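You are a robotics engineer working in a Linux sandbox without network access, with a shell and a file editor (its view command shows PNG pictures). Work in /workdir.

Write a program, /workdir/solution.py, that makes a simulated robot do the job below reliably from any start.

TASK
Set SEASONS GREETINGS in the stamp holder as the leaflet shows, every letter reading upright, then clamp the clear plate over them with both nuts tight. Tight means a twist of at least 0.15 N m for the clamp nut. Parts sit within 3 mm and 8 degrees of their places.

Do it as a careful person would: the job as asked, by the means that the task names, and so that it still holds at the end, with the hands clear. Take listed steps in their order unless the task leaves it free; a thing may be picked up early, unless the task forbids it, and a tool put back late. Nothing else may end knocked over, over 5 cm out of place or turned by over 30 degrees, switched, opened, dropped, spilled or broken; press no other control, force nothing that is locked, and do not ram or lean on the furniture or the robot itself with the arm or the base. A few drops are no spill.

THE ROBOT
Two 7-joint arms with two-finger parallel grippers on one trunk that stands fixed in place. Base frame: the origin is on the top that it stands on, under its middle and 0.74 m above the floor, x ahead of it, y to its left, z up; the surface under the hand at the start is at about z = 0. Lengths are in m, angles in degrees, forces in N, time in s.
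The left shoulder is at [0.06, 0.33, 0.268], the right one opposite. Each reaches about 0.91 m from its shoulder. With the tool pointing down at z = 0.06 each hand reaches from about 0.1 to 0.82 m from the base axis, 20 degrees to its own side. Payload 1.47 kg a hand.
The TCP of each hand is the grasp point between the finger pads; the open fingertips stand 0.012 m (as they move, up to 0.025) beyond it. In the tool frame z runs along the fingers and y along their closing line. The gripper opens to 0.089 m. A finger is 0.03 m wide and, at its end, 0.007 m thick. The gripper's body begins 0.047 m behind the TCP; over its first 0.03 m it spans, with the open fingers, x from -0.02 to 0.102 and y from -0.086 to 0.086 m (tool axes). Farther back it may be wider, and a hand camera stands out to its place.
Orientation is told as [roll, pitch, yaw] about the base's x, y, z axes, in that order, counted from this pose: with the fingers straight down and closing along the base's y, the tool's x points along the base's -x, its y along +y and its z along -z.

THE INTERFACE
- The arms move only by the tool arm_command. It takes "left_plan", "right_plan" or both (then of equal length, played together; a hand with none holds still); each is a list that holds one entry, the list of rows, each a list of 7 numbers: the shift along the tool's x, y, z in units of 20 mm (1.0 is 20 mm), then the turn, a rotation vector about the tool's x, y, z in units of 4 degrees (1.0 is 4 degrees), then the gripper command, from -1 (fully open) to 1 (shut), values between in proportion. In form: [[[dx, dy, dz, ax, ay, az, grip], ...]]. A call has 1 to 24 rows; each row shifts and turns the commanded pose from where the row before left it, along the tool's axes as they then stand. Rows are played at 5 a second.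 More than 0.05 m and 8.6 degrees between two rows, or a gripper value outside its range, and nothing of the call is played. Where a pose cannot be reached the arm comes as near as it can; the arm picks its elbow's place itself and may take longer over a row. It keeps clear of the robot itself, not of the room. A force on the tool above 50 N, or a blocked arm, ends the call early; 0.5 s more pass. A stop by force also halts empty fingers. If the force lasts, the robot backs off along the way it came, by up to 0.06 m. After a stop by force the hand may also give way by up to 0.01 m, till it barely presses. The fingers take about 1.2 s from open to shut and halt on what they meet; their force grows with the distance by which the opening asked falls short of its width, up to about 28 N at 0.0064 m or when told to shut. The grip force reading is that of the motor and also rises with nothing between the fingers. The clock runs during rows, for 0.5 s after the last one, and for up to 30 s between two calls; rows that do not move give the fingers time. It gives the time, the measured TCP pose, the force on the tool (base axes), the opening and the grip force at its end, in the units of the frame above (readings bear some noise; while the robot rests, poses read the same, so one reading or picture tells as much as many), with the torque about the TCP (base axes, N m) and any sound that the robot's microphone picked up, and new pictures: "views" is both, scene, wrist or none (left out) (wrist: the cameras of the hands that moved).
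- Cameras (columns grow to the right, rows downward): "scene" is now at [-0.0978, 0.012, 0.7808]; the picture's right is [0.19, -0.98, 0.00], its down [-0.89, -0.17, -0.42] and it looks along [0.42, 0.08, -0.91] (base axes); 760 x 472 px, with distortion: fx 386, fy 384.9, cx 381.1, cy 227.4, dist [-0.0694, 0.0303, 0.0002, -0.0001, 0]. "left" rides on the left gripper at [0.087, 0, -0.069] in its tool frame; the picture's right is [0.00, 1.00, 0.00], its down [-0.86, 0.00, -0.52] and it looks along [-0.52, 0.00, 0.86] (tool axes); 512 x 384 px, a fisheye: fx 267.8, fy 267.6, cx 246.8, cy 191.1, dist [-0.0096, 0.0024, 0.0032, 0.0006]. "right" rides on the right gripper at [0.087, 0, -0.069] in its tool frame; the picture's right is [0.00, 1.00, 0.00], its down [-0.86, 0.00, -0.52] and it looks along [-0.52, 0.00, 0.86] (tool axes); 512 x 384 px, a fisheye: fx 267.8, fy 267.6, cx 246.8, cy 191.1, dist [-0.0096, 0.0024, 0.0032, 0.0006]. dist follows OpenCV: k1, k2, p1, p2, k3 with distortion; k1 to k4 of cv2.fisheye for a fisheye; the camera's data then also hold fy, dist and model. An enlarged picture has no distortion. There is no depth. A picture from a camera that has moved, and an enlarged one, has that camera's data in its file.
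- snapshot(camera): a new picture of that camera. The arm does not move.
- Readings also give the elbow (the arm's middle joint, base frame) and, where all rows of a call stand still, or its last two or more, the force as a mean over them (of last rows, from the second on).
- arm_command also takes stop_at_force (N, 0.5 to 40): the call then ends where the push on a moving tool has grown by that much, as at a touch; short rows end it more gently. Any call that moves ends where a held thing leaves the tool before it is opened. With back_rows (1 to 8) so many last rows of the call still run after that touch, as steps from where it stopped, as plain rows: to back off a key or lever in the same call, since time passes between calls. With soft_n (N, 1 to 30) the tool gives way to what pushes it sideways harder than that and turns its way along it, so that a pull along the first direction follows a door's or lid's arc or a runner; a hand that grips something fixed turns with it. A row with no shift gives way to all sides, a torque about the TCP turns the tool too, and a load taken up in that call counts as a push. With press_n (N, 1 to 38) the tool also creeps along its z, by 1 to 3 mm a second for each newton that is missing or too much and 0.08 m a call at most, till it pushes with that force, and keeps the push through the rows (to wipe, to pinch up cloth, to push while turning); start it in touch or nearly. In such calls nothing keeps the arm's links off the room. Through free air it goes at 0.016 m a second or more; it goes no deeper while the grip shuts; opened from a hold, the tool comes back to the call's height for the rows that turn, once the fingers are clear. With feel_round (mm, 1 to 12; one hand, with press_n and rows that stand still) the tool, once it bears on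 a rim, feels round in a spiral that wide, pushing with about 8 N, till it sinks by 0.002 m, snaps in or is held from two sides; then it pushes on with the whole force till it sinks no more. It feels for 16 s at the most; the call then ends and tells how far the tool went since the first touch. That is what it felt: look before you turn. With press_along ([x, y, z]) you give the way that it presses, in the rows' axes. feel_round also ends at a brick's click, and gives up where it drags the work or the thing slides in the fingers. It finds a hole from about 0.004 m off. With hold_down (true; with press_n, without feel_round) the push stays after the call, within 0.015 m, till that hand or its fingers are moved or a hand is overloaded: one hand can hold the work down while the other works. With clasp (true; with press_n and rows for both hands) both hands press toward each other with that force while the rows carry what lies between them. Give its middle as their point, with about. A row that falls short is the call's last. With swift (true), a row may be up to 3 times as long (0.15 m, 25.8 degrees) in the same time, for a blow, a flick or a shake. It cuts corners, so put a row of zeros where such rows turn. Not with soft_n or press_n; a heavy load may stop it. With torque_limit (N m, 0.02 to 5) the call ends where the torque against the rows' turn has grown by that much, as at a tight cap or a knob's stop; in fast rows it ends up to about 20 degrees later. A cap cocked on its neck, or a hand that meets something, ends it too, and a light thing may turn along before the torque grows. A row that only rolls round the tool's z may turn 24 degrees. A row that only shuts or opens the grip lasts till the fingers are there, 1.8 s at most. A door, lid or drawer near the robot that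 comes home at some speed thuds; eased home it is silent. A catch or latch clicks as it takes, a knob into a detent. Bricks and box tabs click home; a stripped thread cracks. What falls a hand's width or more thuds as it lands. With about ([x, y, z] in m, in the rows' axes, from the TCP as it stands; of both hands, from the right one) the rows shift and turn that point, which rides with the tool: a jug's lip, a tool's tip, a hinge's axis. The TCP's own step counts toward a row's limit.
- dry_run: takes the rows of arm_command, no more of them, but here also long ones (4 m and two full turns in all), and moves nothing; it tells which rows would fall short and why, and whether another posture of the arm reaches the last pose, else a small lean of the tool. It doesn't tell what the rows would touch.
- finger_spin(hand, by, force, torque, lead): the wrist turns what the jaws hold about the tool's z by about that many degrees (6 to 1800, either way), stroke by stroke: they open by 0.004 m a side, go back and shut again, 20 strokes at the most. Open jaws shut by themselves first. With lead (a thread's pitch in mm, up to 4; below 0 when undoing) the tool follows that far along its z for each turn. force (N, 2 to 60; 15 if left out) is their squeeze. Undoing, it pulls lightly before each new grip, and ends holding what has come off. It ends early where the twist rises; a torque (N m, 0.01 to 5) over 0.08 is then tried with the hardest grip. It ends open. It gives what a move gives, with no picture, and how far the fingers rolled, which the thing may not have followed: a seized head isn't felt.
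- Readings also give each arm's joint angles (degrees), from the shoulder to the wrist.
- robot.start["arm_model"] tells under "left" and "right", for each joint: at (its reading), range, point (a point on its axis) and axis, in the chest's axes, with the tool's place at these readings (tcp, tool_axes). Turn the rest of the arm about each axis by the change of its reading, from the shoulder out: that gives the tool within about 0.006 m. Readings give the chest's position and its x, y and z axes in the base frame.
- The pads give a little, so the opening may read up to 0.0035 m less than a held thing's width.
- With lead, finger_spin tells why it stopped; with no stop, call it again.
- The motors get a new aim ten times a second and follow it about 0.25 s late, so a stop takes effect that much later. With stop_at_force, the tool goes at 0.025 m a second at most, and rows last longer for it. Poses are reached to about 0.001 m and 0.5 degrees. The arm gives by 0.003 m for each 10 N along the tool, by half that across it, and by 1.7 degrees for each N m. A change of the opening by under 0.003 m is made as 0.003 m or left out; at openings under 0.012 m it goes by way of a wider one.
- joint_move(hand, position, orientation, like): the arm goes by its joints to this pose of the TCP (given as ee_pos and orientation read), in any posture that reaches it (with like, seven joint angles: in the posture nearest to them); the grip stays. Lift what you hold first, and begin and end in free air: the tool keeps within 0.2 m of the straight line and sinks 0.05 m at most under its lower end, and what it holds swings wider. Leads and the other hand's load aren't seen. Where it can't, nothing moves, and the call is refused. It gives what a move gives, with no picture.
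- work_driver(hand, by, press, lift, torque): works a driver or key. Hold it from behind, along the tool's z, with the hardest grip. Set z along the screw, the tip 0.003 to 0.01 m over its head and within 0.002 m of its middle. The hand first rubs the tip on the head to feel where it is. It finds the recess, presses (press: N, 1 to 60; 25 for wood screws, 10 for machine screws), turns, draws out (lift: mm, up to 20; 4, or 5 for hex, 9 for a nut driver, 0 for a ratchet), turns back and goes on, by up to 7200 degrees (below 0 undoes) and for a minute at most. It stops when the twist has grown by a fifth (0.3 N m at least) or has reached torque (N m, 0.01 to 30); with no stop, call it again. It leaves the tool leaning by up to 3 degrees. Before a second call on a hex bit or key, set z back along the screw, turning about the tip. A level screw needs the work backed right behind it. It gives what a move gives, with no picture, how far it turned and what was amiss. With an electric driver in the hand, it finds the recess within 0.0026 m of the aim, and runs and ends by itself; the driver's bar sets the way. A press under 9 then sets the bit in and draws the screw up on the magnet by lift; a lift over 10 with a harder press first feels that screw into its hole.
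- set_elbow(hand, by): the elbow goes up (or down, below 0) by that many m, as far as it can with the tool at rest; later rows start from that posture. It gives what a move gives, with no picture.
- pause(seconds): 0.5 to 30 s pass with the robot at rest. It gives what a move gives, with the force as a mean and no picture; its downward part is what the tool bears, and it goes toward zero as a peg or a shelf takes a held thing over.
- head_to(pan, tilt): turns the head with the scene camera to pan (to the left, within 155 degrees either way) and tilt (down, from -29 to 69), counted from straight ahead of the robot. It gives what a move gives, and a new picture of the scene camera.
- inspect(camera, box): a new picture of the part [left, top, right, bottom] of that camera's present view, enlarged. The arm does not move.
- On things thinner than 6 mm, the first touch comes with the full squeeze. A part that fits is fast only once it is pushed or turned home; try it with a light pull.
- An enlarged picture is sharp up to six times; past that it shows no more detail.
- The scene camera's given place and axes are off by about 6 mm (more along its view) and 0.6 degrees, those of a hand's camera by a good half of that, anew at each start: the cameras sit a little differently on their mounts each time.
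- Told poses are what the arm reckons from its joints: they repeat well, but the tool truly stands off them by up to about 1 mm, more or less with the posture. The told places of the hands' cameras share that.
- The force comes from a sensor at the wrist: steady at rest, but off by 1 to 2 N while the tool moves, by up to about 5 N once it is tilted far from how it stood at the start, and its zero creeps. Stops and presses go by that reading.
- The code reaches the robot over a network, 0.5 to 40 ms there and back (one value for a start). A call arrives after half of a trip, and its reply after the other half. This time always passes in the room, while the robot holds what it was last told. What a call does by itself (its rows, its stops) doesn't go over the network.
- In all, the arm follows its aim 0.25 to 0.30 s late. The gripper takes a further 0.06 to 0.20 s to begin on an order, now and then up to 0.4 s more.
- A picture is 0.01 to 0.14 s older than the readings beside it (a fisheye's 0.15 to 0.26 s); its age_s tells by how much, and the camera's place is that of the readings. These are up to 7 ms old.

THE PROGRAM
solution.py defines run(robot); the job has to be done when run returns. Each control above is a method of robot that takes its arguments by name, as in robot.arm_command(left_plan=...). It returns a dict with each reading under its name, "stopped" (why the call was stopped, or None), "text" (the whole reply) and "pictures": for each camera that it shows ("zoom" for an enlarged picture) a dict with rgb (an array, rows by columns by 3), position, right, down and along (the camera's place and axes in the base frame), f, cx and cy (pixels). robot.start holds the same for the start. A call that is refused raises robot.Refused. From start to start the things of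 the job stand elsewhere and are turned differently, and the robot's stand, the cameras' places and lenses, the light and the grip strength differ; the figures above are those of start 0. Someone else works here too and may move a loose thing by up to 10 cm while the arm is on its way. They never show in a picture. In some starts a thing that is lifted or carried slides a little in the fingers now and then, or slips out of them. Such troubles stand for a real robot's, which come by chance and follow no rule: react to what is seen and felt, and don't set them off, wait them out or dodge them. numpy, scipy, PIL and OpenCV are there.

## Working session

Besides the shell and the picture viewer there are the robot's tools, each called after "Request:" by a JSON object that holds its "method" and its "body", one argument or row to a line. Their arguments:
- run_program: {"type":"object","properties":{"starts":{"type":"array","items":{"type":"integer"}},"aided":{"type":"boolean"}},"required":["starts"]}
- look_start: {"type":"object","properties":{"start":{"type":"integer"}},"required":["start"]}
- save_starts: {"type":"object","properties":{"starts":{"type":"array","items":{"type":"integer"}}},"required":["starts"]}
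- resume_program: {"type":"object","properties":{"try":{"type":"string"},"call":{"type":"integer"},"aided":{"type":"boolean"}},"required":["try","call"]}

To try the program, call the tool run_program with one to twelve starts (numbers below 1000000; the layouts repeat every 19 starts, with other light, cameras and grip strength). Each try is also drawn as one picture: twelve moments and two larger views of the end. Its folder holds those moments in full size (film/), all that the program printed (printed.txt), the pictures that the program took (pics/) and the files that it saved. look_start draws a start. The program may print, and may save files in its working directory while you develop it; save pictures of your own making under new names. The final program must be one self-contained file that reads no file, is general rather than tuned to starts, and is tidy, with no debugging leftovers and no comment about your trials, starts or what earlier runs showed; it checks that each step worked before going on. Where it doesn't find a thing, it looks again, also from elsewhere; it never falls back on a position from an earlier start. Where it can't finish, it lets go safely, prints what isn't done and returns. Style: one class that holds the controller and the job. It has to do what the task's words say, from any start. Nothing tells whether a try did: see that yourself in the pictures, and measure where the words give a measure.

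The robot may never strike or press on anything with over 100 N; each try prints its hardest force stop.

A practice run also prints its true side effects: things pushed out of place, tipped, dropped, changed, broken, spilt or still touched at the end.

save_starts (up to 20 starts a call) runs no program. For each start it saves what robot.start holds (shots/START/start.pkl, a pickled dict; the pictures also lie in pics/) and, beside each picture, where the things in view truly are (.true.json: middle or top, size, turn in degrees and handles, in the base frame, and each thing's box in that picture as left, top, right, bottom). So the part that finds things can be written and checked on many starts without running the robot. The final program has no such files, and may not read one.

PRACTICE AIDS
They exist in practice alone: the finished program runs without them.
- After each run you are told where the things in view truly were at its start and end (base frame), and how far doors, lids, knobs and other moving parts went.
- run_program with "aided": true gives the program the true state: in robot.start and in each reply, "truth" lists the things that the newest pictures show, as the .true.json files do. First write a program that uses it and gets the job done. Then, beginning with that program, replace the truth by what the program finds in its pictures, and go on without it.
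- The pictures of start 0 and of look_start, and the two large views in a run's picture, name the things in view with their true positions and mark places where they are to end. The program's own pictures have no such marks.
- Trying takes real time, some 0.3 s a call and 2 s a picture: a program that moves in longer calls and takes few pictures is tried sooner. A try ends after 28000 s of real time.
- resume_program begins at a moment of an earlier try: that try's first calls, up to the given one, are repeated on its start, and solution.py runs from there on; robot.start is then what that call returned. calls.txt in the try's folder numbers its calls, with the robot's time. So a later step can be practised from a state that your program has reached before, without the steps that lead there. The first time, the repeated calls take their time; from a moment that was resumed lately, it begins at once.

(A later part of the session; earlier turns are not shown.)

```bash
cd /workdir; cat src/a_head.py src/b_geometry.py src/c_things.py
```

```text
"""Set SEASONS GREETINGS in the stamp holder and clamp the clear plate over the letters.

The head camera finds the holder and the loose parts.  Every part is then measured from close by
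with a hand camera: before it is gripped, while it is held, and after it is let go.  A part that
can't go to its place as it lies is first set down upright on a free spot.

Lengths are in mm and angles in degrees.  A pose is a 4 x 4 matrix in the robot's base frame.
"""

import contextlib
import itertools
import math
from types import SimpleNamespace

import cv2
import numpy as np
from numpy.lib.stride_tricks import sliding_window_view
from scipy.optimize import least_squares
from scipy.spatial.transform import Rotation


# ------------------------------------------------------------------------------------ geometry

def frame(position=(0, 0, 0), turn=(0, 0, 0)):
    """A pose from a position and a rotation vector."""
    pose = np.eye(4)
    pose[:3, :3] = cv2.Rodrigues(np.radians(np.asarray(turn, float)))[0]
    pose[:3, 3] = position
    return pose


def inverse(pose):
    return np.linalg.inv(pose)


def moved(pose, points):
    return np.asarray(points, float) @ pose[:3, :3].T + pose[:3, 3]


def placed(pose, position):
    """The pose's axes at another position."""
    result = pose.copy()
    result[..., :3, 3] = position
    return result


def raised(pose, height):
    return frame((0, 0, height)) @ pose


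def unit(vectors):
    return vectors / (np.linalg.norm(vectors, axis=-1, keepdims=True) + 1e-12)


def rotation_vector(pose):
    return np.degrees(Rotation.from_matrix(pose[..., :3, :3]).as_rotvec())


def distance(first, second):
    return np.linalg.norm(first[..., :3, 3] - second[..., :3, 3], axis=-1)


def angle(first, second):
    """The angle between the axes of two poses."""
    cosine = (np.sum(first[..., :3, :3] * second[..., :3, :3], axis=(-2, -1)) - 1) / 2
    return np.degrees(np.arccos(np.clip(cosine, -1, 1)))


def tilt(pose):
    """The angle of a pose's z from straight up."""
    return np.degrees(np.arccos(np.clip(pose[..., 2, 2], -1, 1)))


def heading(pose):
    return math.degrees(math.atan2(pose[1, 0] - pose[0, 1], pose[0, 0] + pose[1, 1]))


def levelled(pose):
    return frame(pose[:3, 3], (0, 0, heading(pose)))


def squared(pose, most):
    """The pose turned by less than that so that one of its axes stands plumb, or None."""
    axis = pose[:3, np.argmax(np.abs(pose[2, :3]))]
    turn = np.degrees(np.cross(axis * np.sign(axis[2]), (0, 0, 1)))
    return placed(frame(turn=turn) @ pose, pose[:3, 3]) if np.linalg.norm(turn) < most else None


def between(first, second, share):
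    """The pose that lies this share of the straight way from first to second."""
    turned = first @ frame(turn=share * rotation_vector(inverse(first) @ second))
    return placed(turned, (1 - share) * first[:3, 3] + share * second[:3, 3])


def leanings(step, most):
    """Turns that lean z evenly to all sides, by up to that much."""
    turns = []
    for lean in np.arange(0, most + 1, step):
        count = max(1, round(360 * math.sin(math.radians(lean)) / step))
        turns += [frame(turn=(0, 0, way * 360 / count)) @ frame(turn=(lean, 0, 0))
                  for way in range(count)]
    return turns


def boxes(*ranges):
    """Solids from their x, y and z ranges, each as the map that takes the cube from -1 to 1 to it."""
    low, high = np.asarray(ranges, float).reshape(-1, 3, 2).transpose(2, 0, 1)
    return np.array([frame((a + b) / 2) @ np.diag([*np.abs(b - a) / 2, 1])
                     for a, b in zip(low, high)])


def octagon(x, y, radius, low, top):
    """Four boxes that together stand for an upright cylinder."""
    slab = boxes((-radius, radius, -0.414 * radius, 0.414 * radius, low, top))[0]
    return np.array([frame((x, y, 0), (0, 0, way)) @ slab for way in (0, 45, 90, 135)])


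def grown(solids, margin):
    result = solids.copy()
    result[..., :3, :3] *= 1 + margin / np.linalg.norm(solids[..., :3, :3], axis=-2, keepdims=True)
    return result


def gaps(first, second):
    """How far pairs of boxes are apart along their best separating axis; below 0 they overlap."""
    edges = np.concatenate([first[:, :3, :3], second[:, :3, :3]], axis=2)
    ways = unit(edges.transpose(0, 2, 1))
    crossed = np.cross(ways[:, :3, None], ways[:, None, 3:]).reshape(-1, 9, 3)
    axes = np.concatenate([ways, unit(crossed + 1e-6 * ways[:, :1])], axis=1)
    apart = np.abs(axes @ (first - second)[:, :3, 3:])[..., 0]
    return (apart - np.abs(axes @ edges).sum(axis=2)).max(axis=1)


def clearance(groups, fixed, most):
    """For each group of boxes, its least gap to the fixed boxes, counted up to a limit."""
    halves = np.linalg.norm(fixed[:, :3, :3], axis=1)
    radii = np.linalg.norm(groups[..., :3, :3], axis=(-2, -1))
    result = np.full(len(groups), float(most))
    for solid, half in zip(fixed, halves):
        outside = np.abs((groups[..., :3, 3] - solid[:3, 3]) @ (solid[:3, :3] / half)) - half
        group, member = np.nonzero(np.linalg.norm(np.maximum(outside, 0), axis=2) - radii < most)
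        if len(group):
            near = groups[group, member]
            np.minimum.at(result, group, gaps(near, np.broadcast_to(solid, near.shape)))
    return result


def hidden(points, eye, solids):
    """Which of the points does one of the boxes hide from the eye?"""
    if not len(solids):
        return np.zeros(len(points), bool)
    to_cube = inverse(solids)
    start = to_cube[:, :3, :3] @ points.T + to_cube[:, :3, 3:]
    ray = to_cube[:, :3, :3] @ (eye - points).T + 1e-12
    near, far = (-1 - start) / ray, (1 - start) / ray
    enters, leaves = np.minimum(near, far).max(axis=1), np.maximum(near, far).min(axis=1)
    return ((enters < leaves) & (leaves > 0) & (enters < 1)).any(axis=0)


# -------------------------------------------------------------------------------------- shapes
# A shape is a table of edge samples and the boxes that may hide them.  Each row holds a point, the
# edge's direction, the normals of the two faces that meet there, the radius that it is rounded
# by, and 1 if it shows only as an outline.

def edge_rows(start, end, spacing, first=(0, 0, 1), second=(0, 0, 1), radius=0.0, smooth=0):
    start, end = np.asarray(start, float), np.asarray(end, float)
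    count = max(1, round(np.linalg.norm(end - start) / spacing))
    shares = (np.arange(count)[:, None] + 1.0) / (count + 1)
    rest = [*unit(end - start), *first, *second, radius, smooth]
    return np.hstack([start + shares * (end - start), np.tile(rest, (count, 1))])


def loop_edges(corners, height, spacing):
    """A closed line that is drawn on a level face."""
    corners = [(x, y, height) for x, y in corners]
    return np.vstack([edge_rows(a, b, spacing) for a, b in zip(corners, corners[1:] + corners[:1])])


def square_edges(x, y, half_x, half_y, height, spacing):
    corners = [(x + i * half_x, y + j * half_y) for i, j in ((-1, -1), (1, -1), (1, 1), (-1, 1))]
    return loop_edges(corners, height, spacing)


def box_edges(solid, spacing, radius=0.0, smooth=0):
    inner = np.diag(solid)[:3] - radius
    axes, rows = np.eye(3), []
    for along, i, j in itertools.product(range(3), (-1, 1), (-1, 1)):
        first, second = i * axes[(along + 1) % 3], j * axes[(along + 2) % 3]
        centre, reach = solid[:3, 3] + (first + second) * inner, axes[along] * inner
        rows.append(edge_rows(centre - reach, centre + reach, spacing, first, second, radius, smooth))
    return np.vstack(rows)


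def ring_edges(centre, radius, count, facing=1, rim=False):
    """A circle on a face that looks up (1) or down (-1); a rim also borders a cylinder's side."""
    rows = []
    for turn in np.arange(count) * 2 * np.pi / count:
        out = np.array([math.cos(turn), math.sin(turn), 0])
        rows.append([*(centre + radius * out), -out[1], out[0], 0, 0, 0, facing,
                     *(out if rim else (0, 0, facing)), 0, 0])
    return np.array(rows)


def side_edges(foot, radius, height, spacing, count=36):
    """The outline of an upright cylinder."""
    step, rows = np.pi / count, []
    for turn in np.arange(count) * 2 * step:
        first, out, second = (np.array([math.cos(t), math.sin(t), 0])
                              for t in (turn - step, turn, turn + step))
        start = np.asarray(foot) + radius * out
        rows.append(edge_rows(start, start + (0, 0, height), spacing, first, second, smooth=1))
    return np.vstack(rows)


def seen_edges(shape, pose, eye):
    """The points and directions, in the shape's frame, of the edges that show from an eye."""
    edges, solids = shape
    eye = (eye - pose[:3, 3]) @ pose[:3, :3]
    sight = unit(eye - edges[:, :3])
    first, second = (np.sum(edges[:, k:k + 3] * sight, axis=1) > 0 for k in (6, 9))
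    shown = (first != second) | (first & (edges[:, 13] == 0))
    edges, sight, outline = edges[shown], sight[shown], (first != second)[shown]
    corner = unit(edges[:, 6:9] + edges[:, 9:12])
    across = unit(np.cross(edges[:, 3:6], sight))
    across *= np.sign(np.sum(across * corner, axis=1))[:, None]
    points = edges[:, :3] + edges[:, 12:13] * np.where(outline[:, None], across, corner)
    shown = ~hidden(points, eye, solids)
    return points[shown], edges[shown, 3:6]


# ---------------------------------------------------------------------------------- the things

# The letters' outlines in tenths of a mm, to the right and up from the middle of a peg's face.
OUTLINES = {
    "A": "-13,51 -49,-51 -29,-51 -19,-25 19,-25 29,-51 49,-51 13,51; 0,35 14,-9 -14,-9",
    "E": "-40,51 -40,-51 43,-51 43,-35 -19,-35 -19,-8 36,-8 36,8 -19,8 -19,35 40,35 40,51",
    "G": "20,51 -7,53 -22,48 -39,36 -49,10 -49,-9 -38,-36 -20,-50 -3,-53 21,-52 51,-35 51,2 7,2 "
         "7,-13 32,-13 32,-29 9,-37 -7,-36 -25,-19 -28,-5 -27,13 -14,32 11,36 30,21 49,27 37,44",
    "I": "-11,51 -11,-51 11,-51 11,51",
    "N": "-43,51 -43,-51 -24,-51 -24,27 18,-51 43,-51 43,51 24,51 24,-27 -18,51",
    "O": "0,53 -22,49 -41,35 -51,10 -51,-10 -41,-35 -22,-49 0,-53 22,-49 41,-35 51,-10 51,10 41,35 "
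         "22,49; -9,36 9,36 25,23 30,0 25,-23 9,-36 -9,-36 -25,-23 -30,0 -25,23",
    "R": "-44,51 -44,-51 -23,-51 -23,-12 3,-12 27,-51 50,-51 23,-8 35,-2 44,12 44,29 33,46 17,51; "
         "-23,35 8,35 22,28 23,14 10,4 -23,4",
    "S": "-24,49 -40,34 -41,20 -33,4 -23,-1 18,-12 23,-20 22,-30 13,-36 -7,-37 -18,-33 -26,-23 "
         "-45,-26 -33,-46 -13,-53 12,-53 33,-46 43,-29 43,-15 39,-6 24,5 -15,16 -20,21 -20,29 "
         "-11,37 4,38 16,33 21,24 40,27 34,43 15,52 -7,53",
    "T": "-43,51 -43,35 -11,35 -11,-51 11,-51 11,35 43,35 43,51",
}
GLYPHS = {letter: [np.array([pair.split(",") for pair in loop.split()], float)[:, ::-1] * (0.1012, -0.1012)
                   for loop in text.split(";")] for letter, text in OUTLINES.items()}

# The jig's frame lies on the table under the holder's middle, with x away from the robot.
MAT_TOP, RACK_TOP, HOLDER_TOP = 10.0, 27.0, 32.0
PEG_SEAT, PLATE_SEAT, NUT_SEAT = 40.0, 53.0, 61.0
SOCKETS = [(letter, x, 10 * (len(word) - 1) - 20 * index)
           for word, x in (("SEASONS", 21), ("GREETINGS", -21)) for index, letter in enumerate(word)]
ROW_ENDS = np.array([[(x, side * (y + beyond), HOLDER_TOP) for x, y in ((21, 60), (-21, 80)) for side in (1, -1)]
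                     for beyond in (0, 20)])
STUDS, STUD_TOP = (110, -110), 62.0
PITCH = 1.0
FULL_TWIST, TEST_TWIST = 0.26, 0.2      # N m: what a nut is tightened with, and what it then has to withstand
PLATE_REST = (-110, 0, 22)
RACK_HOLES = [(x, side * y) for x in (-45, 10, 65) for y in (177, 225, 273) for side in (1, -1)][:-2]
RACK_SPOTS = [(x, side * y, RACK_TOP) for x in (-17.5, 37.5) for y in (201, 249) for side in (1, -1)]
MAT_SPOTS = [(x, y, MAT_TOP) for x in range(-135, 100, 10) for y in range(-295, 296, 10)]
JIG_SOLIDS = boxes(
    (-700, 400, -700, 900, -50, 0),                                         # table
    (-160, 120, -320, 320, 0, MAT_TOP),                                     # mat
    (-42, 42, -129, 129, 0, HOLDER_TOP),                                    # holder
    *[(-3, 3, y - 3, y + 3, 0, STUD_TOP) for y in STUDS],
    *[(-58, 78, side * 161, side * 288, 0, RACK_TOP) for side in (1, -1)],  # racks
    *[(-136, -84, side * 75, side * 83, 0, 17) for side in (1, -1)])        # rails
ROOM_SOLIDS = boxes(
    (350, 400, -700, 900, 0, 1200),                                         # back wall
    (-700, 400, -640, -590, 0, 1200),                                       # right wall
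    (30, 350, 500, 900, 0, 120))                                            # tub
HOLDER_SHAPE = (np.vstack([square_edges(x, y, 5.75, 5.75, HOLDER_TOP - 0.9, 4) for _, x, y in SOCKETS]
                          + [square_edges(0, 0, 37, 124, HOLDER_TOP, 6)]), ())

# The leaflet's frame lies in the middle of its lower edge, with z out of the page and x up it.
LEAFLET_LEAN = frame(turn=(0, -58, 0))
LEAFLET_SOLIDS = boxes((-30, 300, -215, 215, -170, 0))
LEAFLET_SHAPE = (square_edges(150, 0, 150, 214, 0, 8), ())

# A peg's frame lies in the middle of its head, with z out of the letter and x up the letter.
# A nut's frame lies in the middle of its knurl, with z away from its collar.
# The plate's frame lies in the middle of its upper face.
PEG_SOLIDS = boxes((-8.1, 8.1, -8.1, 8.1, -7.8, 8.1), (-5.5, 5.5, -5.5, 5.5, -25, -7),
                   (-4.7, 4.7, -4.7, 4.7, -27, -24))
PEG_SHAPE = (np.vstack([box_edges(solid, 2, radius) for solid, radius in zip(PEG_SOLIDS, (0.6, 0.3, 0.1))]),
             grown(PEG_SOLIDS, -0.35))
LETTER_SHAPES = {letter: (np.vstack([PEG_SHAPE[0]] + [loop_edges(loop, 8.1, 1.5) for loop in loops]),
                          PEG_SHAPE[1]) for letter, loops in GLYPHS.items()}
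NUT_SOLIDS = boxes((-12.4, 12.4, -5, 5, -5, 5), (-5, 5, -12.4, 12.4, -5, 5), (-9.5, 9.5, -9.5, 9.5, -5, 5),
                   (-6.5, 6.5, -6.5, 6.5, -8, -5))
NUT_SHAPE = (np.vstack([ring_edges((0, 0, 5), 11.8, 36, 1, True), ring_edges((0, 0, 5), 3.3, 14),
                        ring_edges((0, 0, -5), 11.8, 36, -1, True), ring_edges((0, 0, -8), 3.3, 14, -1),
                        ring_edges((0, 0, -8), 8, 24, -1, True), side_edges((0, 0, -4), 12.3, 8, 2)]),
             octagon(0, 0, 10.5, -4.6, 4.6))
PLATE_SOLIDS = boxes((-8.85, 8.85, -54.9, 54.9, 0.2, 21.6), (-31, 31, -124, 124, -5, 0))
PLATE_SHAPE = (np.vstack([box_edges(PLATE_SOLIDS[0], 3, 2.5, smooth=1), square_edges(0, 0, 30.7, 124.2, -0.5, 8)]
                         + [ring_edges((0, y, -0.5), 3.8, 24) for y in STUDS]), grown(PLATE_SOLIDS[:1], -1.2))


# ------------------------------------------------------------------------------------ the grip

HANDS = ("left", "right")
FINGERTIP, FINGER_HALF, WIDEST = 24.5, 15.0, 89.0
TOOL_DOWN = frame(turn=(0, 180, 0))
HAND_CAMERA = frame((87, 0, -69), (0, -31.2, 0)) @ frame(turn=(0, 0, 90))
PARKED = {"left": frame((300, 380, 440), (0, 0, 180)) @ TOOL_DOWN,
          "right": frame((300, -350, 440), (0, 0, 180)) @ TOOL_DOWN}
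STILL = (0, 0, 0, 0, 0, 0)
PLAY = 10           # how much wider than a part the fingers open
STANDOFF = 45       # how far the hand stays back to look at a part
TRUNK_SOLIDS = np.vstack([
    boxes((-58, 58, -58, 58, 0, 65), (-95, 78, -32, 32, 70, 115), (-95, 20, -40, 40, 0, 800)),    # mast
    *[octagon(60, y, radius, 0, top) for y in (330, -330) for radius, top in ((66, 14), (52, 215))],  # columns
    *[boxes((-60, 120, side * 185, side * 395, 215, 380)) for side in (1, -1)]])                   # shoulders


def gripper_solids(width, play=0):
    """The fingers as they open by the play, their links, the body and the camera, in the tool's frame."""
    inner = (width + play) / 2
    fingers = [(-half, half, side * width / 2, side * (inner + thickness), back, front) for side in (1, -1)
               for half, thickness, back, front in ((15.5, 7, -16, FINGERTIP), (12, 13, -30, 17))]
    return boxes(*fingers, (-15, 15, -inner - 56, inner + 56, -75, -20), (-26, 26, -58, 58, -80, -44),
                 (-43, 43, -58, 58, -190, -75), (-62, -30, -30, 30, -126, -78),
                 (30, 114, -20, 20, -190, -62))


def grip_table(faces, leans, shifts, depths, avoided=np.zeros((0, 4, 4))):
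    """Ways to hold a part: the tool's pose on it, its width, and how well the pads cover it.

    Each face pair is told by a pose between them with y across, its distance, and its half sizes.
    The fingers keep out of the avoided boxes.
    """
    rows = []
    ticks = np.array([(x, 0, z) for x in np.linspace(-0.9, 0.9, 7) for z in np.linspace(-0.9, 0.9, 7)])
    spots = np.array(list(itertools.product(shifts, depths)), float)
    offsets = np.array([frame((shift, 0, depth - FINGERTIP)) for shift, depth in spots])
    for family, ((middle, width, half), lean) in enumerate(itertools.product(faces, leans)):
        turn = frame(turn=(0, lean, 0)) @ TOOL_DOWN
        face, tools = moved(inverse(turn), ticks * half), middle @ turn @ offsets
        rooms = clearance(tools[:, None] @ gripper_solids(width), avoided, 1)
        for (shift, depth), tool, room in zip(spots, tools, rooms):
            covered = np.mean((np.abs(face[:, 0] - shift) < FINGER_HALF - 1) & (face[:, 2] < depth - 0.5))
            if covered > 0.3 and room > 0:
                rows.append((tool, width, covered - 0.01 * abs(shift) - 0.015 * max(depth - 4, 0), family))
    return SimpleNamespace(**dict(zip(("poses", "widths", "holds", "families"), map(np.array, zip(*rows)))))


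ALL_ROUND = np.arange(-180, 180, 7.5)
HEAD_FACES = [(frame(turn=(0, 0, way)), 16.0, (8, 0, 8)) for way in (0, 90, 180, 270)]
STEM_FACES = [(frame((0, 0, -20), (0, 0, way)), 11.0, (5.5, 0, 7)) for way in (0, 90, 180, 270)]
END_FACES = [(frame((0, 0, -9.5), (way, 0, 0)), 35.0, (5, 0, 5)) for way in (90, -90)]
PEG_SPOTS = (-12, -9, -6, 0, 6, 9, 12), (0.5, 2, 4, 6, 9)
NUT_FACES = [(frame(turn=(0, 0, way)), 24.5, (5, 0, 5)) for way in range(0, 360, 15)]
FLAT_FACES = [(frame((0, 0, -1.5), (way, 0, 0)), 13.0, (7, 0, 7)) for way in (90, -90)]
PLATE_FACES = [(frame(turn=(0, 0, way)) @ frame((0, 0, 11)), 18.0, (14, 0, 10)) for way in (90, 270)]

# What is known of each kind of part:
#   foot        the height of its frame when it stands upright
#   lying       poses from which it comes to lie on its side
#   turns       the turns about its z that leave its body the same
#   entry       how far it sinks into its place
#   caught      how high over its seat it is when its place surely holds it
#   push        the force in N that it is lowered with
#   marks       points that a close picture of it has to show
#   inside      points that have its own colour from any side
#   seats       where the jig may hold it
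#   lookout     where, counted from over its place, it is best seen in the fingers
#   grips       all ways to hold it; fine_grips are those that are good for setting it in its place
KINDS = {
    "peg": SimpleNamespace(
        solids=PEG_SOLIDS, shape=PEG_SHAPE, foot=27.0, lying=[frame((9, 0, 8), (0, 90, 0))], turns=range(0, 360, 90),
        entry=HOLDER_TOP + 27 - PEG_SEAT, caught=14.0, push=7,
        marks=[(0, 0, -9)], inside=np.array([(x, y, z) for x in (-3, 3) for y in (-3, 3) for z in (-4, -9, -14, -18, -22)]),
        seats=[(x, y, PEG_SEAT) for _, x, y in SOCKETS] + [(x, y, 41) for x, y in RACK_HOLES], lookout=(0, 0, 0),
        grips=grip_table(HEAD_FACES + STEM_FACES + END_FACES, ALL_ROUND, *PEG_SPOTS,
                         boxes((-7.7, 7.7, -7.7, 7.7, -9.5, 7.7))),
        fine_grips=grip_table(HEAD_FACES, (-15, -7.5, 0, 7.5, 15), *PEG_SPOTS)),
    "nut": SimpleNamespace(
        solids=NUT_SOLIDS, shape=NUT_SHAPE, foot=8.0, lying=[frame((5, 0, 12.4), (0, 90, 0)), frame((5, 0, 13.3), (0, 105, 0))], turns=range(0, 360, 15),
        entry=STUD_TOP + 8 - NUT_SEAT, caught=7.6, push=3,
        marks=[(0, 0, 0)], inside=ring_edges((0, 0, 0), 9, 20)[:, :3], seats=[(0, y, NUT_SEAT) for y in STUDS], lookout=(0, 0, 0),
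        grips=grip_table(NUT_FACES + FLAT_FACES, ALL_ROUND, (-12.5, -11, -8, -4, 0, 4, 8, 11, 12.5), (1, 2, 3.5, 5.5)),
        fine_grips=grip_table(NUT_FACES, (0,), (0,), (3, 5.5))),
    "plate": SimpleNamespace(
        solids=PLATE_SOLIDS, shape=PLATE_SHAPE, foot=5.0, entry=STUD_TOP + 5 - PLATE_SEAT, caught=9.0, push=7,
        marks=[(0, 90, 0), (0, -90, 0)], inside=np.array([(x, y, 12) for x in (-4, 4) for y in range(-48, 49, 6)]),
        seats=[(0, 0, PLATE_SEAT)], lookout=(-70, 0, 0),
        grips=grip_table(PLATE_FACES, ALL_ROUND[18:31], (0,), (-3, 0, 3, 6.5), raised(PLATE_SOLIDS[1:], 2.7)),
        fine_grips=grip_table([(pose @ frame((-15, 0, 0)), *rest) for pose, *rest in PLATE_FACES],
                              (0, 7.5, 15), (0,), (3, 6.5), raised(PLATE_SOLIDS[1:], 2.7))),
}


def new_part(kind, pose, letter=None):
    return SimpleNamespace(kind=kind, pose=pose, letter=letter, fixed=False)


def solids_of(part):
    return part.pose @ KINDS[part.kind].solids


def corners_of(solids):
    cube = np.array([(*corner, 1) for corner in itertools.product((-1, 1), repeat=3)])
    return (cube @ solids.transpose(0, 2, 1))[..., :3]


# Where the parts belong in the jig's frame, in the leaflet's order.
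LETTER_PLACES = [new_part("peg", frame((x, y, PEG_SEAT)), letter) for letter, x, y in SOCKETS]
PLATE_PLACE = new_part("plate", frame((0, 0, PLATE_SEAT)))
NUT_PLACES = [new_part("nut", frame((0, y, NUT_SEAT))) for y in STUDS]
PLACES = [*LETTER_PLACES, PLATE_PLACE, *NUT_PLACES]


def right_turns(place):
    """The turns about z that leave a part looking the same."""
    if place.kind == "nut":
        return range(0, 360, 15)
    return (0, 180) if place.letter in (None, "I", "N", "O") else (0,)


def floor_under(jig, points):
    """The height of the table, mat, holder or rack under each point."""
    local = moved(inverse(jig), points)[..., None, :2]
    inside = np.all(np.abs(local - JIG_SOLIDS[:, :2, 3]) < JIG_SOLIDS[:, (0, 1), (0, 1)], axis=-1)
    return np.max(inside * (JIG_SOLIDS[:, 2, 2] + JIG_SOLIDS[:, 2, 3]), axis=-1)
```

```bash
cd /workdir; cat src/d_pictures.py src/d_search.py
```

```text
# ------------------------------------------------------------------------------------ pictures
# A view is a pinhole picture: its image, the camera's pose, focal length f and centre, and the
# boxes that block its sight.

def camera_pose(picture):
    pose = frame(np.multiply(picture["position"], 1000))
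    pose[:3, :3] = Rotation.from_matrix(np.transpose([picture[axis] for axis in ("right", "down", "along")])).as_matrix()
    return pose


def project(view, points):
    local = (np.asarray(points, float) - view.pose[:3, 3]) @ view.pose[:3, :3]
    return local[..., :2] / np.maximum(local[..., 2:], 1.0) * view.f + view.centre


def along_sight(view, point, height):
    """The point at that height which the view shows at the same pixel."""
    eye = view.pose[:3, 3]
    return eye + (point - eye) * (height - eye[2]) / (point[2] - eye[2])


def point_at(view, pixel, height):
    ahead = moved(view.pose, np.append((pixel - view.centre) / view.f, 1.0))
    return along_sight(view, ahead, height)


def pixel_size(view, point):
    return float((point - view.pose[:3, 3]) @ view.pose[:3, 2]) / view.f


def in_picture(view, pixels, margin=2):
    height, width = view.image.shape[:2]
    return np.all((pixels > margin) & (pixels < (width - 1 - margin, height - 1 - margin)), axis=-1)


def shows(view, points):
    return in_picture(view, project(view, points)) & ~hidden(points, view.pose[:3, 3], view.blockers)


def without(view, solids):
    """The view with what these boxes cover painted out."""
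    image = view.image.copy()
    for corners in corners_of(solids):
        outline = cv2.convexHull(np.clip(project(view, corners), -1e4, 1e4).astype(np.int32))
        cv2.fillConvexPoly(image, outline, (np.nan,) * 3)
    return SimpleNamespace(**{**vars(view), "image": image, "blockers": np.vstack([view.blockers, solids])})


def colours_at(image, pixels):
    grid = pixels.astype(np.float32).reshape(len(pixels), -1, 2)
    values = cv2.remap(image, grid[..., 0], grid[..., 1], cv2.INTER_LINEAR, borderMode=cv2.BORDER_REPLICATE)
    return values.reshape(pixels.shape[:-1] + image.shape[2:])


def plane_points(pose, half, step):
    """A grid on a pose's xy plane; as in a picture from above, rows run along -x, columns along -y."""
    x, y = (np.arange(round(h / step), -round(h / step) - 1, -1) * step for h in half)
    return moved(pose, np.stack(np.broadcast_arrays(x[:, None], y[None], 0.0), axis=-1))


def flattened(view, points):
    """The picture as it falls on a grid of points."""
    pixels = project(view, points)
    row, column = len(pixels) // 2, pixels.shape[1] // 2
    stride = np.linalg.norm(pixels[row, column] - pixels[row, column - 1])
    image = cv2.GaussianBlur(view.image, (0, 0), 0.4 * stride) if stride > 1.5 else view.image
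    return colours_at(image, pixels)


def find_edges(view, points, directions, reach):
    """The picture's edge nearest to each point: its pixel, its normal and how far it is trusted."""
    size = pixel_size(view, points.mean(axis=0))
    reach = max(reach / size, 1.5)
    step = max(0.5, reach / 12, 0.12 / size)
    pixels = project(view, points)
    tangents = unit(project(view, points + 0.1 * directions) - pixels)
    normals = tangents[:, ::-1] * (1, -1)
    count = math.ceil(reach / step) + 3
    offsets = np.arange(-count, count + 1) * step
    line = pixels[:, None] + normals[:, None] * offsets[:, None]
    spread = max(1.0, 0.3 / size)
    profile = sum(colours_at(view.image, line + tangents[:, None] * spread * k) for k in (-1, 0, 1))
    profile = np.log(profile / 3 + 20)
    slope = np.linalg.norm(profile[:, 4:] + profile[:, 3:-1] - profile[:, 1:-3] - profile[:, :-4], axis=2) / 2
    slope = np.nan_to_num(slope)
    inner, offsets = slope[:, 1:-1], offsets[3:-3]
    peaks = (inner >= slope[:, 2:]) & (inner >= slope[:, :-2])
    best = np.argmax(peaks * np.sqrt(np.minimum(inner, 0.4)) * np.exp(-(offsets / reach) ** 2), axis=1)
    rows = np.arange(len(points))
    before, at, after = slope[rows, best], slope[rows, best + 1], slope[rows, best + 2]
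    fraction = np.clip(0.5 * (before - after) / (before - 2 * at + after - 1e-9), -1, 1)
    found = pixels + normals * (offsets[best] + step * fraction)[:, None]
    return found, normals, np.clip((at * peaks[rows, best] - 0.015) / 0.06, 0, 1)


def match_edges(view, shape, pose, reach):
    """The share of a shape that the view shows, those points, and the picture's edges nearest to them."""
    points, directions = seen_edges(shape, pose, view.pose[:3, 3])
    shown = shows(view, moved(pose, points))
    if shown.sum() < 12:
        return None
    points, directions = points[shown], directions[shown] @ pose[:3, :3].T
    return (shown.mean(), points, *find_edges(view, moved(pose, points), directions, reach))


def fit_shape(view, shape, pose, reaches, sigmas, anchor=None, axes=np.eye(4)):
    """Lay a shape's edges on those of a view.

    The sigmas tell how far the shape may shift along and turn about the given axes, counted from
    the anchor.  Gives the pose and its support: the share of the shape's edges that the picture bears
    out, in the direction where that share is least.
    """
    anchor = pose if anchor is None else anchor
    eye, camera = view.pose[:3, 3], view.pose[:3, :3]
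    size = pixel_size(view, pose[:3, 3])
    noise = 0.12 + 0.4 * size
    stiffness = np.kron(np.eye(2), axes[:3, :3].T) / np.asarray(sigmas, float)[:, None]
    for reach in reaches:
        matches = match_edges(view, shape, pose, reach)
        if matches is None:
            return pose, 0.0
        share, points, found, normals, trust = matches
        for _ in range(3):
            world = moved(pose, points)
            local = (world - eye) @ camera
            error = np.sum((project(view, world) - found) * normals, axis=1) * size
            slant = -np.sum(normals * local[:, :2], axis=1) / local[:, 2]
            pull = np.column_stack([normals, slant]) @ camera.T * (view.f * size / local[:, 2:])
            jacobian = np.hstack([pull, np.radians(np.cross(world - pose[:3, 3], pull))])
            weight = trust / (1 + (error / max(noise, reach / 3)) ** 2) / (2 * noise) ** 2
            strain = stiffness @ np.r_[(pose - anchor)[:3, 3], rotation_vector(pose @ inverse(anchor))]
            step = -np.linalg.solve(jacobian.T * weight @ jacobian + stiffness.T @ stiffness,
                                    jacobian.T @ (weight * error) + stiffness.T @ strain)
            pose = placed(frame(turn=step[3:]) @ pose, pose[:3, 3] + step[:3])
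    borne = trust * np.exp(-(error / (2 * noise)) ** 2)
    weakest = np.linalg.eigvals(np.linalg.solve(normals.T @ normals + 1e-3 * np.eye(2),
                                                normals.T * borne @ normals)).real.min()
    return pose, float(weakest * min(1, 0.25 + share))


def calibrate(views, shape, seen_poses, pose, mount_sigmas, pose_sigmas):
    """How a camera sits on its mount, and the shape's pose, from where each view alone shows the shape."""
    sigmas = np.r_[mount_sigmas, pose_sigmas, np.full(3 * len(views), 0.05)]

    def solution(values):
        return frame(values[:3], values[3:6]), pose @ frame(values[6:9], values[9:12])

    def errors(values, matches):
        mount, place = solution(values)
        result = [values / sigmas]
        for view, shift, (_, points, found, normals, trust) in zip(views, values[12:].reshape(-1, 3), matches):
            camera = SimpleNamespace(pose=frame(shift) @ view.pose @ mount, f=view.f, centre=view.centre)
            miss = np.sum((project(camera, moved(place, points)) - found) * normals, axis=1)
            result.append(trust * miss)
        return np.concatenate(result)

    values = np.zeros(len(sigmas))
    for loss, reach in (("linear", 0.8), ("soft_l1", 1.5), ("soft_l1", 0.8)):
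        matches = [match_edges(view, shape, seen, reach) for view, seen in zip(views, seen_poses)]
        values = least_squares(errors, values, loss=loss, x_scale=sigmas, max_nfev=40, args=(matches,)).x
        mount, place = solution(values)
        seen_poses = [view.pose @ inverse(frame(shift) @ view.pose @ mount) @ place
                      for view, shift in zip(views, values[12:].reshape(-1, 3))]
    return solution(values)


# ------------------------------------------------------------------------------ finding things

def hues(image):
    """How red and how yellow each pixel is."""
    logs = np.log(cv2.GaussianBlur(image, (0, 0), 1.0) + 4)
    return logs[..., 0] - logs[..., 1], logs[..., 1] - logs[..., 2]


def coloured_like(kind, image):
    red, yellow = hues(image)
    if kind == "nut":
        return (yellow - red > 0.36) & (red > -0.06) & (red < 0.6)
    if kind == "peg":
        return (red > 0) & (yellow > 0.08) & (yellow < 0.75) & (yellow > red - 0.02)
    return (red > 0.17) & (red < 0.62) & (yellow > 0.05) & (yellow < red + 0.04)


def patches(mask, least):
    """The pixels (column, row) of each connected patch of a mask that has that many."""
    count, labels, stats, _ = cv2.connectedComponentsWithStats(mask.astype(np.uint8))
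    found = []
    for label in range(1, count):
        left, top, width, height, area = stats[label]
        if area >= least:
            found.append(np.argwhere(labels[top:top + height, left:left + width] == label)[:, ::-1] + (left, top))
    return found


def resampled(view, point, size, half):
    """The part of a view that lies round a point, with pixels of the given size."""
    scale = pixel_size(view, point) / size
    image = cv2.GaussianBlur(view.image, (0, 0), 0.4 / scale) if scale < 0.7 else view.image
    shift = np.asarray(half) - scale * project(view, point)
    image = cv2.warpAffine(image, np.c_[scale * np.eye(2), shift], (2 * half[0] + 1, 2 * half[1] + 1),
                           borderMode=cv2.BORDER_REPLICATE)
    return SimpleNamespace(image=image, pose=view.pose, f=view.f * scale, centre=view.centre * scale + shift)


def edge_evidence(image):
    """For eight directions of an edge's normal: how clearly each pixel has such an edge, from 0 to 1."""
    logs = np.log(image + 20)
    right, down = (cv2.Sobel(logs, cv2.CV_32F, *order) / 8 for order in ((1, 0), (0, 1)))
    slopes = np.array([np.linalg.norm(right * math.cos(turn) + down * math.sin(turn), axis=2)
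                       for turn in np.arange(8) * np.pi / 8])
    return np.nan_to_num(np.clip((slopes - 1.2 * np.roll(slopes, 4, axis=0) - 0.012) / 0.05, 0, 1))


def search(view, shape, poses, span, kind=None, count=4):
    """Shift each of the poses across the line of sight; gives those whose edges then match best."""
    eye, centre = view.pose[:3, 3], poses[0][:3, 3]
    half = math.ceil(1.3 * np.linalg.norm(shape[0][:, :3], axis=1).max()) + span + 2
    small = resampled(view, centre, 1.0, (half, half))
    maps = [0.5 * (layer + cv2.dilate(layer, np.ones((3, 3)))) - 0.45 for layer in edge_evidence(small.image)]
    maps.append(coloured_like(kind, small.image) - np.float32(1))
    windows = sliding_window_view(np.array(maps), (2 * span + 1, 2 * span + 1), axis=(1, 2))
    inside = KINDS[kind].inside if kind else np.zeros((0, 3))
    found = []
    for pose in poses:
        points, directions = seen_edges(shape, pose, eye)
        world = moved(pose, np.vstack([points, inside]))
        pixels = project(small, world)
        along = project(small, moved(pose, points + directions)) - pixels[:len(points)]
        layers = np.r_[np.round(np.arctan2(along[:, 0], -along[:, 1]) * 8 / np.pi) % 8, [8] * len(inside)]
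        corners = np.clip(np.round(pixels) - span, 0, 2 * (half - span))
        layers, columns, rows = np.c_[layers, corners][shows(view, world)].astype(int).T
        scores = windows[layers, rows, columns].sum(axis=0)
        shift = np.array(np.unravel_index(np.argmax(scores), scores.shape))[::-1] - span
        shift = view.pose[:3, :2] @ shift * pixel_size(small, pose[:3, 3])
        found.append((scores.max(), frame(shift) @ pose))
    return [pose for _, pose in sorted(found, key=lambda entry: -entry[0])[:count]]


def locate(view, shape, poses, span, sigmas, kind=None, count=4, **prior):
    """The best fit of a shape near some poses, and its support."""
    fits = [fit_shape(view, shape, pose, (2.5, 1.8, 1.2, 0.8, 0.6), sigmas, **prior)
            for pose in search(view, shape, poses, span, kind, count)]
    return max(fits, key=lambda fit: fit[1])


def turned_about(pose, turns):
    return [pose @ frame(turn=(0, 0, turn)) for turn in turns]


def brown_bars(view, height, length):
    """The poses, with y along them, of the brown patches that are about that long."""
    mask = cv2.morphologyEx(coloured_like("plate", view.image).astype(np.uint8), cv2.MORPH_OPEN, np.ones((3, 3)))
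    found = []
    for pixels in patches(mask, 300):
        outline = cv2.convexHull(pixels)[:, 0]
        points = np.array([point_at(view, pixel, height)[:2] for pixel in outline], np.float32)
        middle, sides, turn = cv2.minAreaRect(points)
        if 0.8 * length < max(sides) < 1.3 * length and min(sides) < 0.5 * length:
            turn = (turn + 90 * (sides[0] > sides[1]) + 90) % 180 - 90
            found.append(frame((*middle, 0), (0, 0, turn)))
    return found


def row_contrast(view, jig):
    """How much darker the view is at the rows' last sockets than one pitch beyond them."""
    points = moved(jig, ROW_ENDS)
    socket, wood = np.log(colours_at(cv2.GaussianBlur(view.image[..., 0], (0, 0), 1), project(view, points)) + 10)
    shown = shows(view, points[0]) & shows(view, points[1])
    return np.sum((wood - socket) * shown) / max(shown.sum(), 1)


def find_holder(view, guesses):
    """The jig's pose as this view alone shows it, or None.  Only the rows' ends tell fits one socket apart."""
    sigmas = (9, 9, 6, 0.7, 0.7, 5)
    for guess in guesses:
        poses = [pose for height in (0, -4, 4, -8, 8) for pose in turned_about(raised(guess, height), (0, -1.5, 1.5, -3, 3))]
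        pose, _ = locate(view, HOLDER_SHAPE, poses, 32, sigmas)
        pose = max((pose @ frame((0, shift, 0)) for shift in (-20, 0, 20)), key=lambda jig: row_contrast(view, jig))
        pose, support = fit_shape(view, HOLDER_SHAPE, pose, (2.5, 1.8, 1.2, 0.8, 0.6), sigmas, anchor=levelled(pose))
        if support > 0.5 and row_contrast(view, pose) > 0.5:
            return pose
    return None


def find_leaflet(view, jig):
    """The leaflet's pose, from where its white meets the table's wood, or None."""
    wood = np.clip(sum(hues(view.image)), 0.2, 0.45)
    rim = np.array([(0, y, -1, 0) for y in range(-200, 201, 20)]
                   + [(x, 214 * side, 0, side) for x in range(10, 111, 10) for side in (1, -1)], float)
    outer, inner = (np.c_[rim[:, :2] + away * rim[:, 2:], np.zeros(len(rim)), np.ones(len(rim))] for away in (4, -4))
    shifts = np.array([frame((x, y, 1)) for x in range(120, 221, 2) for y in range(-150, 151, 3)])
    best, found = 0.1, None
    for turn in np.arange(-9, 9.1, 0.75):
        poses = jig @ shifts @ frame(turn=(0, 0, turn)) @ LEAFLET_LEAN
        outside, inside = (colours_at(wood, project(view, (poses @ points.T)[:, :3].transpose(0, 2, 1)))
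                           for points in (outer, inner))
        scores = (outside - inside).mean(axis=1)
        if scores.max() > best:
            best, found = scores.max(), poses[np.argmax(scores)]
    if found is not None:
        found, _ = fit_shape(view, LEAFLET_SHAPE, found, (4, 3, 2), (5, 5, 0.1, 0.1, 0.5, 2))
    return found


def standardised(rows):
    return unit(rows - rows.mean(axis=-1, keepdims=True))


def letter_pictures(step, turns):
    """Every letter at every turn as flattened() would show it, cut to the disc that any turn leaves on a face."""
    half = round(7.5 / step)
    disc = np.hypot(*np.ogrid[-half:half + 1, -half:half + 1]) * step < 7.3
    rows = []
    for loops, turn in itertools.product(GLYPHS.values(), turns):
        fine = np.ones((8 * half + 4, 8 * half + 4), np.float32)
        spin = frame(turn=(0, 0, turn))[:2, :2]
        cv2.fillPoly(fine, [np.round((4 * half + 1.5 - 4 / step * loop @ spin.T)[:, ::-1] * 16).astype(np.int32)
                            for loop in loops], 0, shift=4)
        rows.append(cv2.GaussianBlur(cv2.resize(fine, disc.shape, interpolation=cv2.INTER_AREA), (0, 0), 0.6)[disc])
    return SimpleNamespace(step=step, half=half, disc=disc, rows=standardised(np.array(rows)),
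                           names=list(itertools.product(GLYPHS, turns)))


LETTERS_ANY_WAY = letter_pictures(0.5, range(0, 360, 5))
LETTERS_SQUARE = letter_pictures(0.2, range(0, 360, 90))


def read_letter(view, face, pictures, span):
    """The letter near a level face's middle: its name, the pose of its peg and how well it matches."""
    reach = (pictures.half + span) * pictures.step
    grey = flattened(view, plane_points(face, (reach, reach), pictures.step)).mean(axis=2)
    windows = sliding_window_view(grey, pictures.disc.shape)[:, :, pictures.disc]
    scores = standardised(windows) @ pictures.rows.T
    row, column, index = np.unravel_index(np.argmax(scores), scores.shape)
    letter, turn = pictures.names[index]
    shift = (span - row) * pictures.step, (span - column) * pictures.step
    return letter, face @ frame((*shift, -8), (0, 0, turn)), float(scores.max())


def find_standing_pegs(view):
    height = MAT_TOP + 35
    size = pixel_size(view, point_at(view, np.array(view.image.shape[1::-1]) / 2, height))
    grey = cv2.GaussianBlur(view.image.mean(axis=2), (0, 0), 0.7)
    ground = cv2.morphologyEx(grey, cv2.MORPH_CLOSE, np.ones((round(2 / size) * 2 + 1,) * 2))
    found = []
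    for pixels in patches(grey < 0.55 * ground, 10 / size ** 2):
        if 6 < np.ptp(pixels, axis=0).max() * size < 17:
            face = frame(point_at(view, (pixels.min(axis=0) + pixels.max(axis=0)) / 2, height))
            letter, pose, score = read_letter(view, face, LETTERS_ANY_WAY, 4)
            if score > 0.82 and in_picture(view, project(view, face[:3, 3]), 9 / size):
                pose, support = fit_shape(view, LETTER_SHAPES[letter], pose, (1, 0.7), (2, 2, 0.1, 0.1, 0.1, 4))
                found.append((support, new_part("peg", pose, letter)))
    return found


def find_nut(view, point):
    """A nut in any posture near a point, and its support."""
    flat = max((locate(view, NUT_SHAPE, [frame(point, (turn, 0, 0))], 10, (4, 4, 3, 1, 1, 1), "nut")
                for turn in (0, 180)), key=lambda fit: fit[1])
    tilted = locate(view, NUT_SHAPE, [placed(turn, point) for turn in leanings(10, 180)], 10,
                    (4, 4, 3, 15, 15, 15), "nut", count=14)
    return tilted if tilted[1] > flat[1] + 0.1 else flat


def find_nuts(view):
    found = []
    for pixels in patches(coloured_like("nut", view.image), 150):
        middle = point_at(view, pixels.mean(axis=0), 12)
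        size = pixel_size(view, middle)
        if 120 < len(pixels) * size ** 2 < 900 and in_picture(view, pixels, 1).all():
            pose, support = find_nut(view, middle)
            found.append((support, new_part("nut", pose)))
    return found


def find_plates(view):
    found = []
    for guess in brown_bars(view, 28, 110):
        pose, support = locate(view, PLATE_SHAPE, turned_about(raised(guess, 12), (0, -3, 3)), 12,
                               (6, 6, 4, 2, 2, 5), "plate", count=2)
        found.append((support, new_part("plate", pose)))
    return found


def wooden_corners(view):
    """Where wood-coloured things have corners, each with its strength."""
    middle = point_at(view, np.array(view.image.shape[1::-1]) / 2 - 0.5, 15)
    half = np.array(view.image.shape[1::-1]) * pixel_size(view, middle) / 2
    small = resampled(view, middle, 1.0, half.astype(int))
    wood = cv2.morphologyEx(coloured_like("peg", small.image).astype(np.uint8), cv2.MORPH_OPEN, np.ones((6, 6)))
    near_wood = cv2.dilate(wood, np.ones((3, 3)))
    lines = np.array([cv2.GaussianBlur(layer * near_wood, (0, 0), 8) for layer in edge_evidence(small.image)])
    strength = np.minimum(lines, np.roll(lines, 4, axis=0)).max(axis=0)
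    peaks = np.argwhere((strength >= cv2.dilate(strength, np.ones((25, 25)))) & (strength > 0.03))
    found = [(strength[row, column], point_at(small, np.array([column, row]), 15)) for row, column in peaks
             if in_picture(small, np.array([column, row]), 14)]
    return [(strength, point) for strength, point in found if shows(view, point[None])[0]]


def find_fallen_peg(view, point):
    """A peg in any posture near a point, and its support."""
    middle = frame((0, 0, 9))
    poses = [pose @ middle for turn in leanings(12, 180)
             for pose in turned_about(placed(turn, point), range(0, 90, 18))]
    return locate(view, PEG_SHAPE, poses, 20, (4, 4, 3, 15, 15, 15), "peg", count=12)


def rested(view, jig, part, most):
    """A part's pose, moved along the line of sight by no more than that till it rests on something."""
    pose, centre = part.pose, part.pose[:3, 3]
    if tilt(pose) < 8:
        for seat in moved(jig, KINDS[part.kind].seats):
            point = along_sight(view, centre, seat[2])
            if np.linalg.norm(point - seat) < 5 and abs(seat[2] - centre[2]) < most:
                return placed(pose, point)
    lowest = corners_of(solids_of(part))[..., 2].min()
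    for level in (HOLDER_TOP, RACK_TOP, MAT_TOP, 0):
        point = along_sight(view, centre, centre[2] - lowest + level)
        if abs(floor_under(jig, point) - level) < 0.5 and abs(level - lowest) < most:
            return placed(pose, point)
    return pose
```

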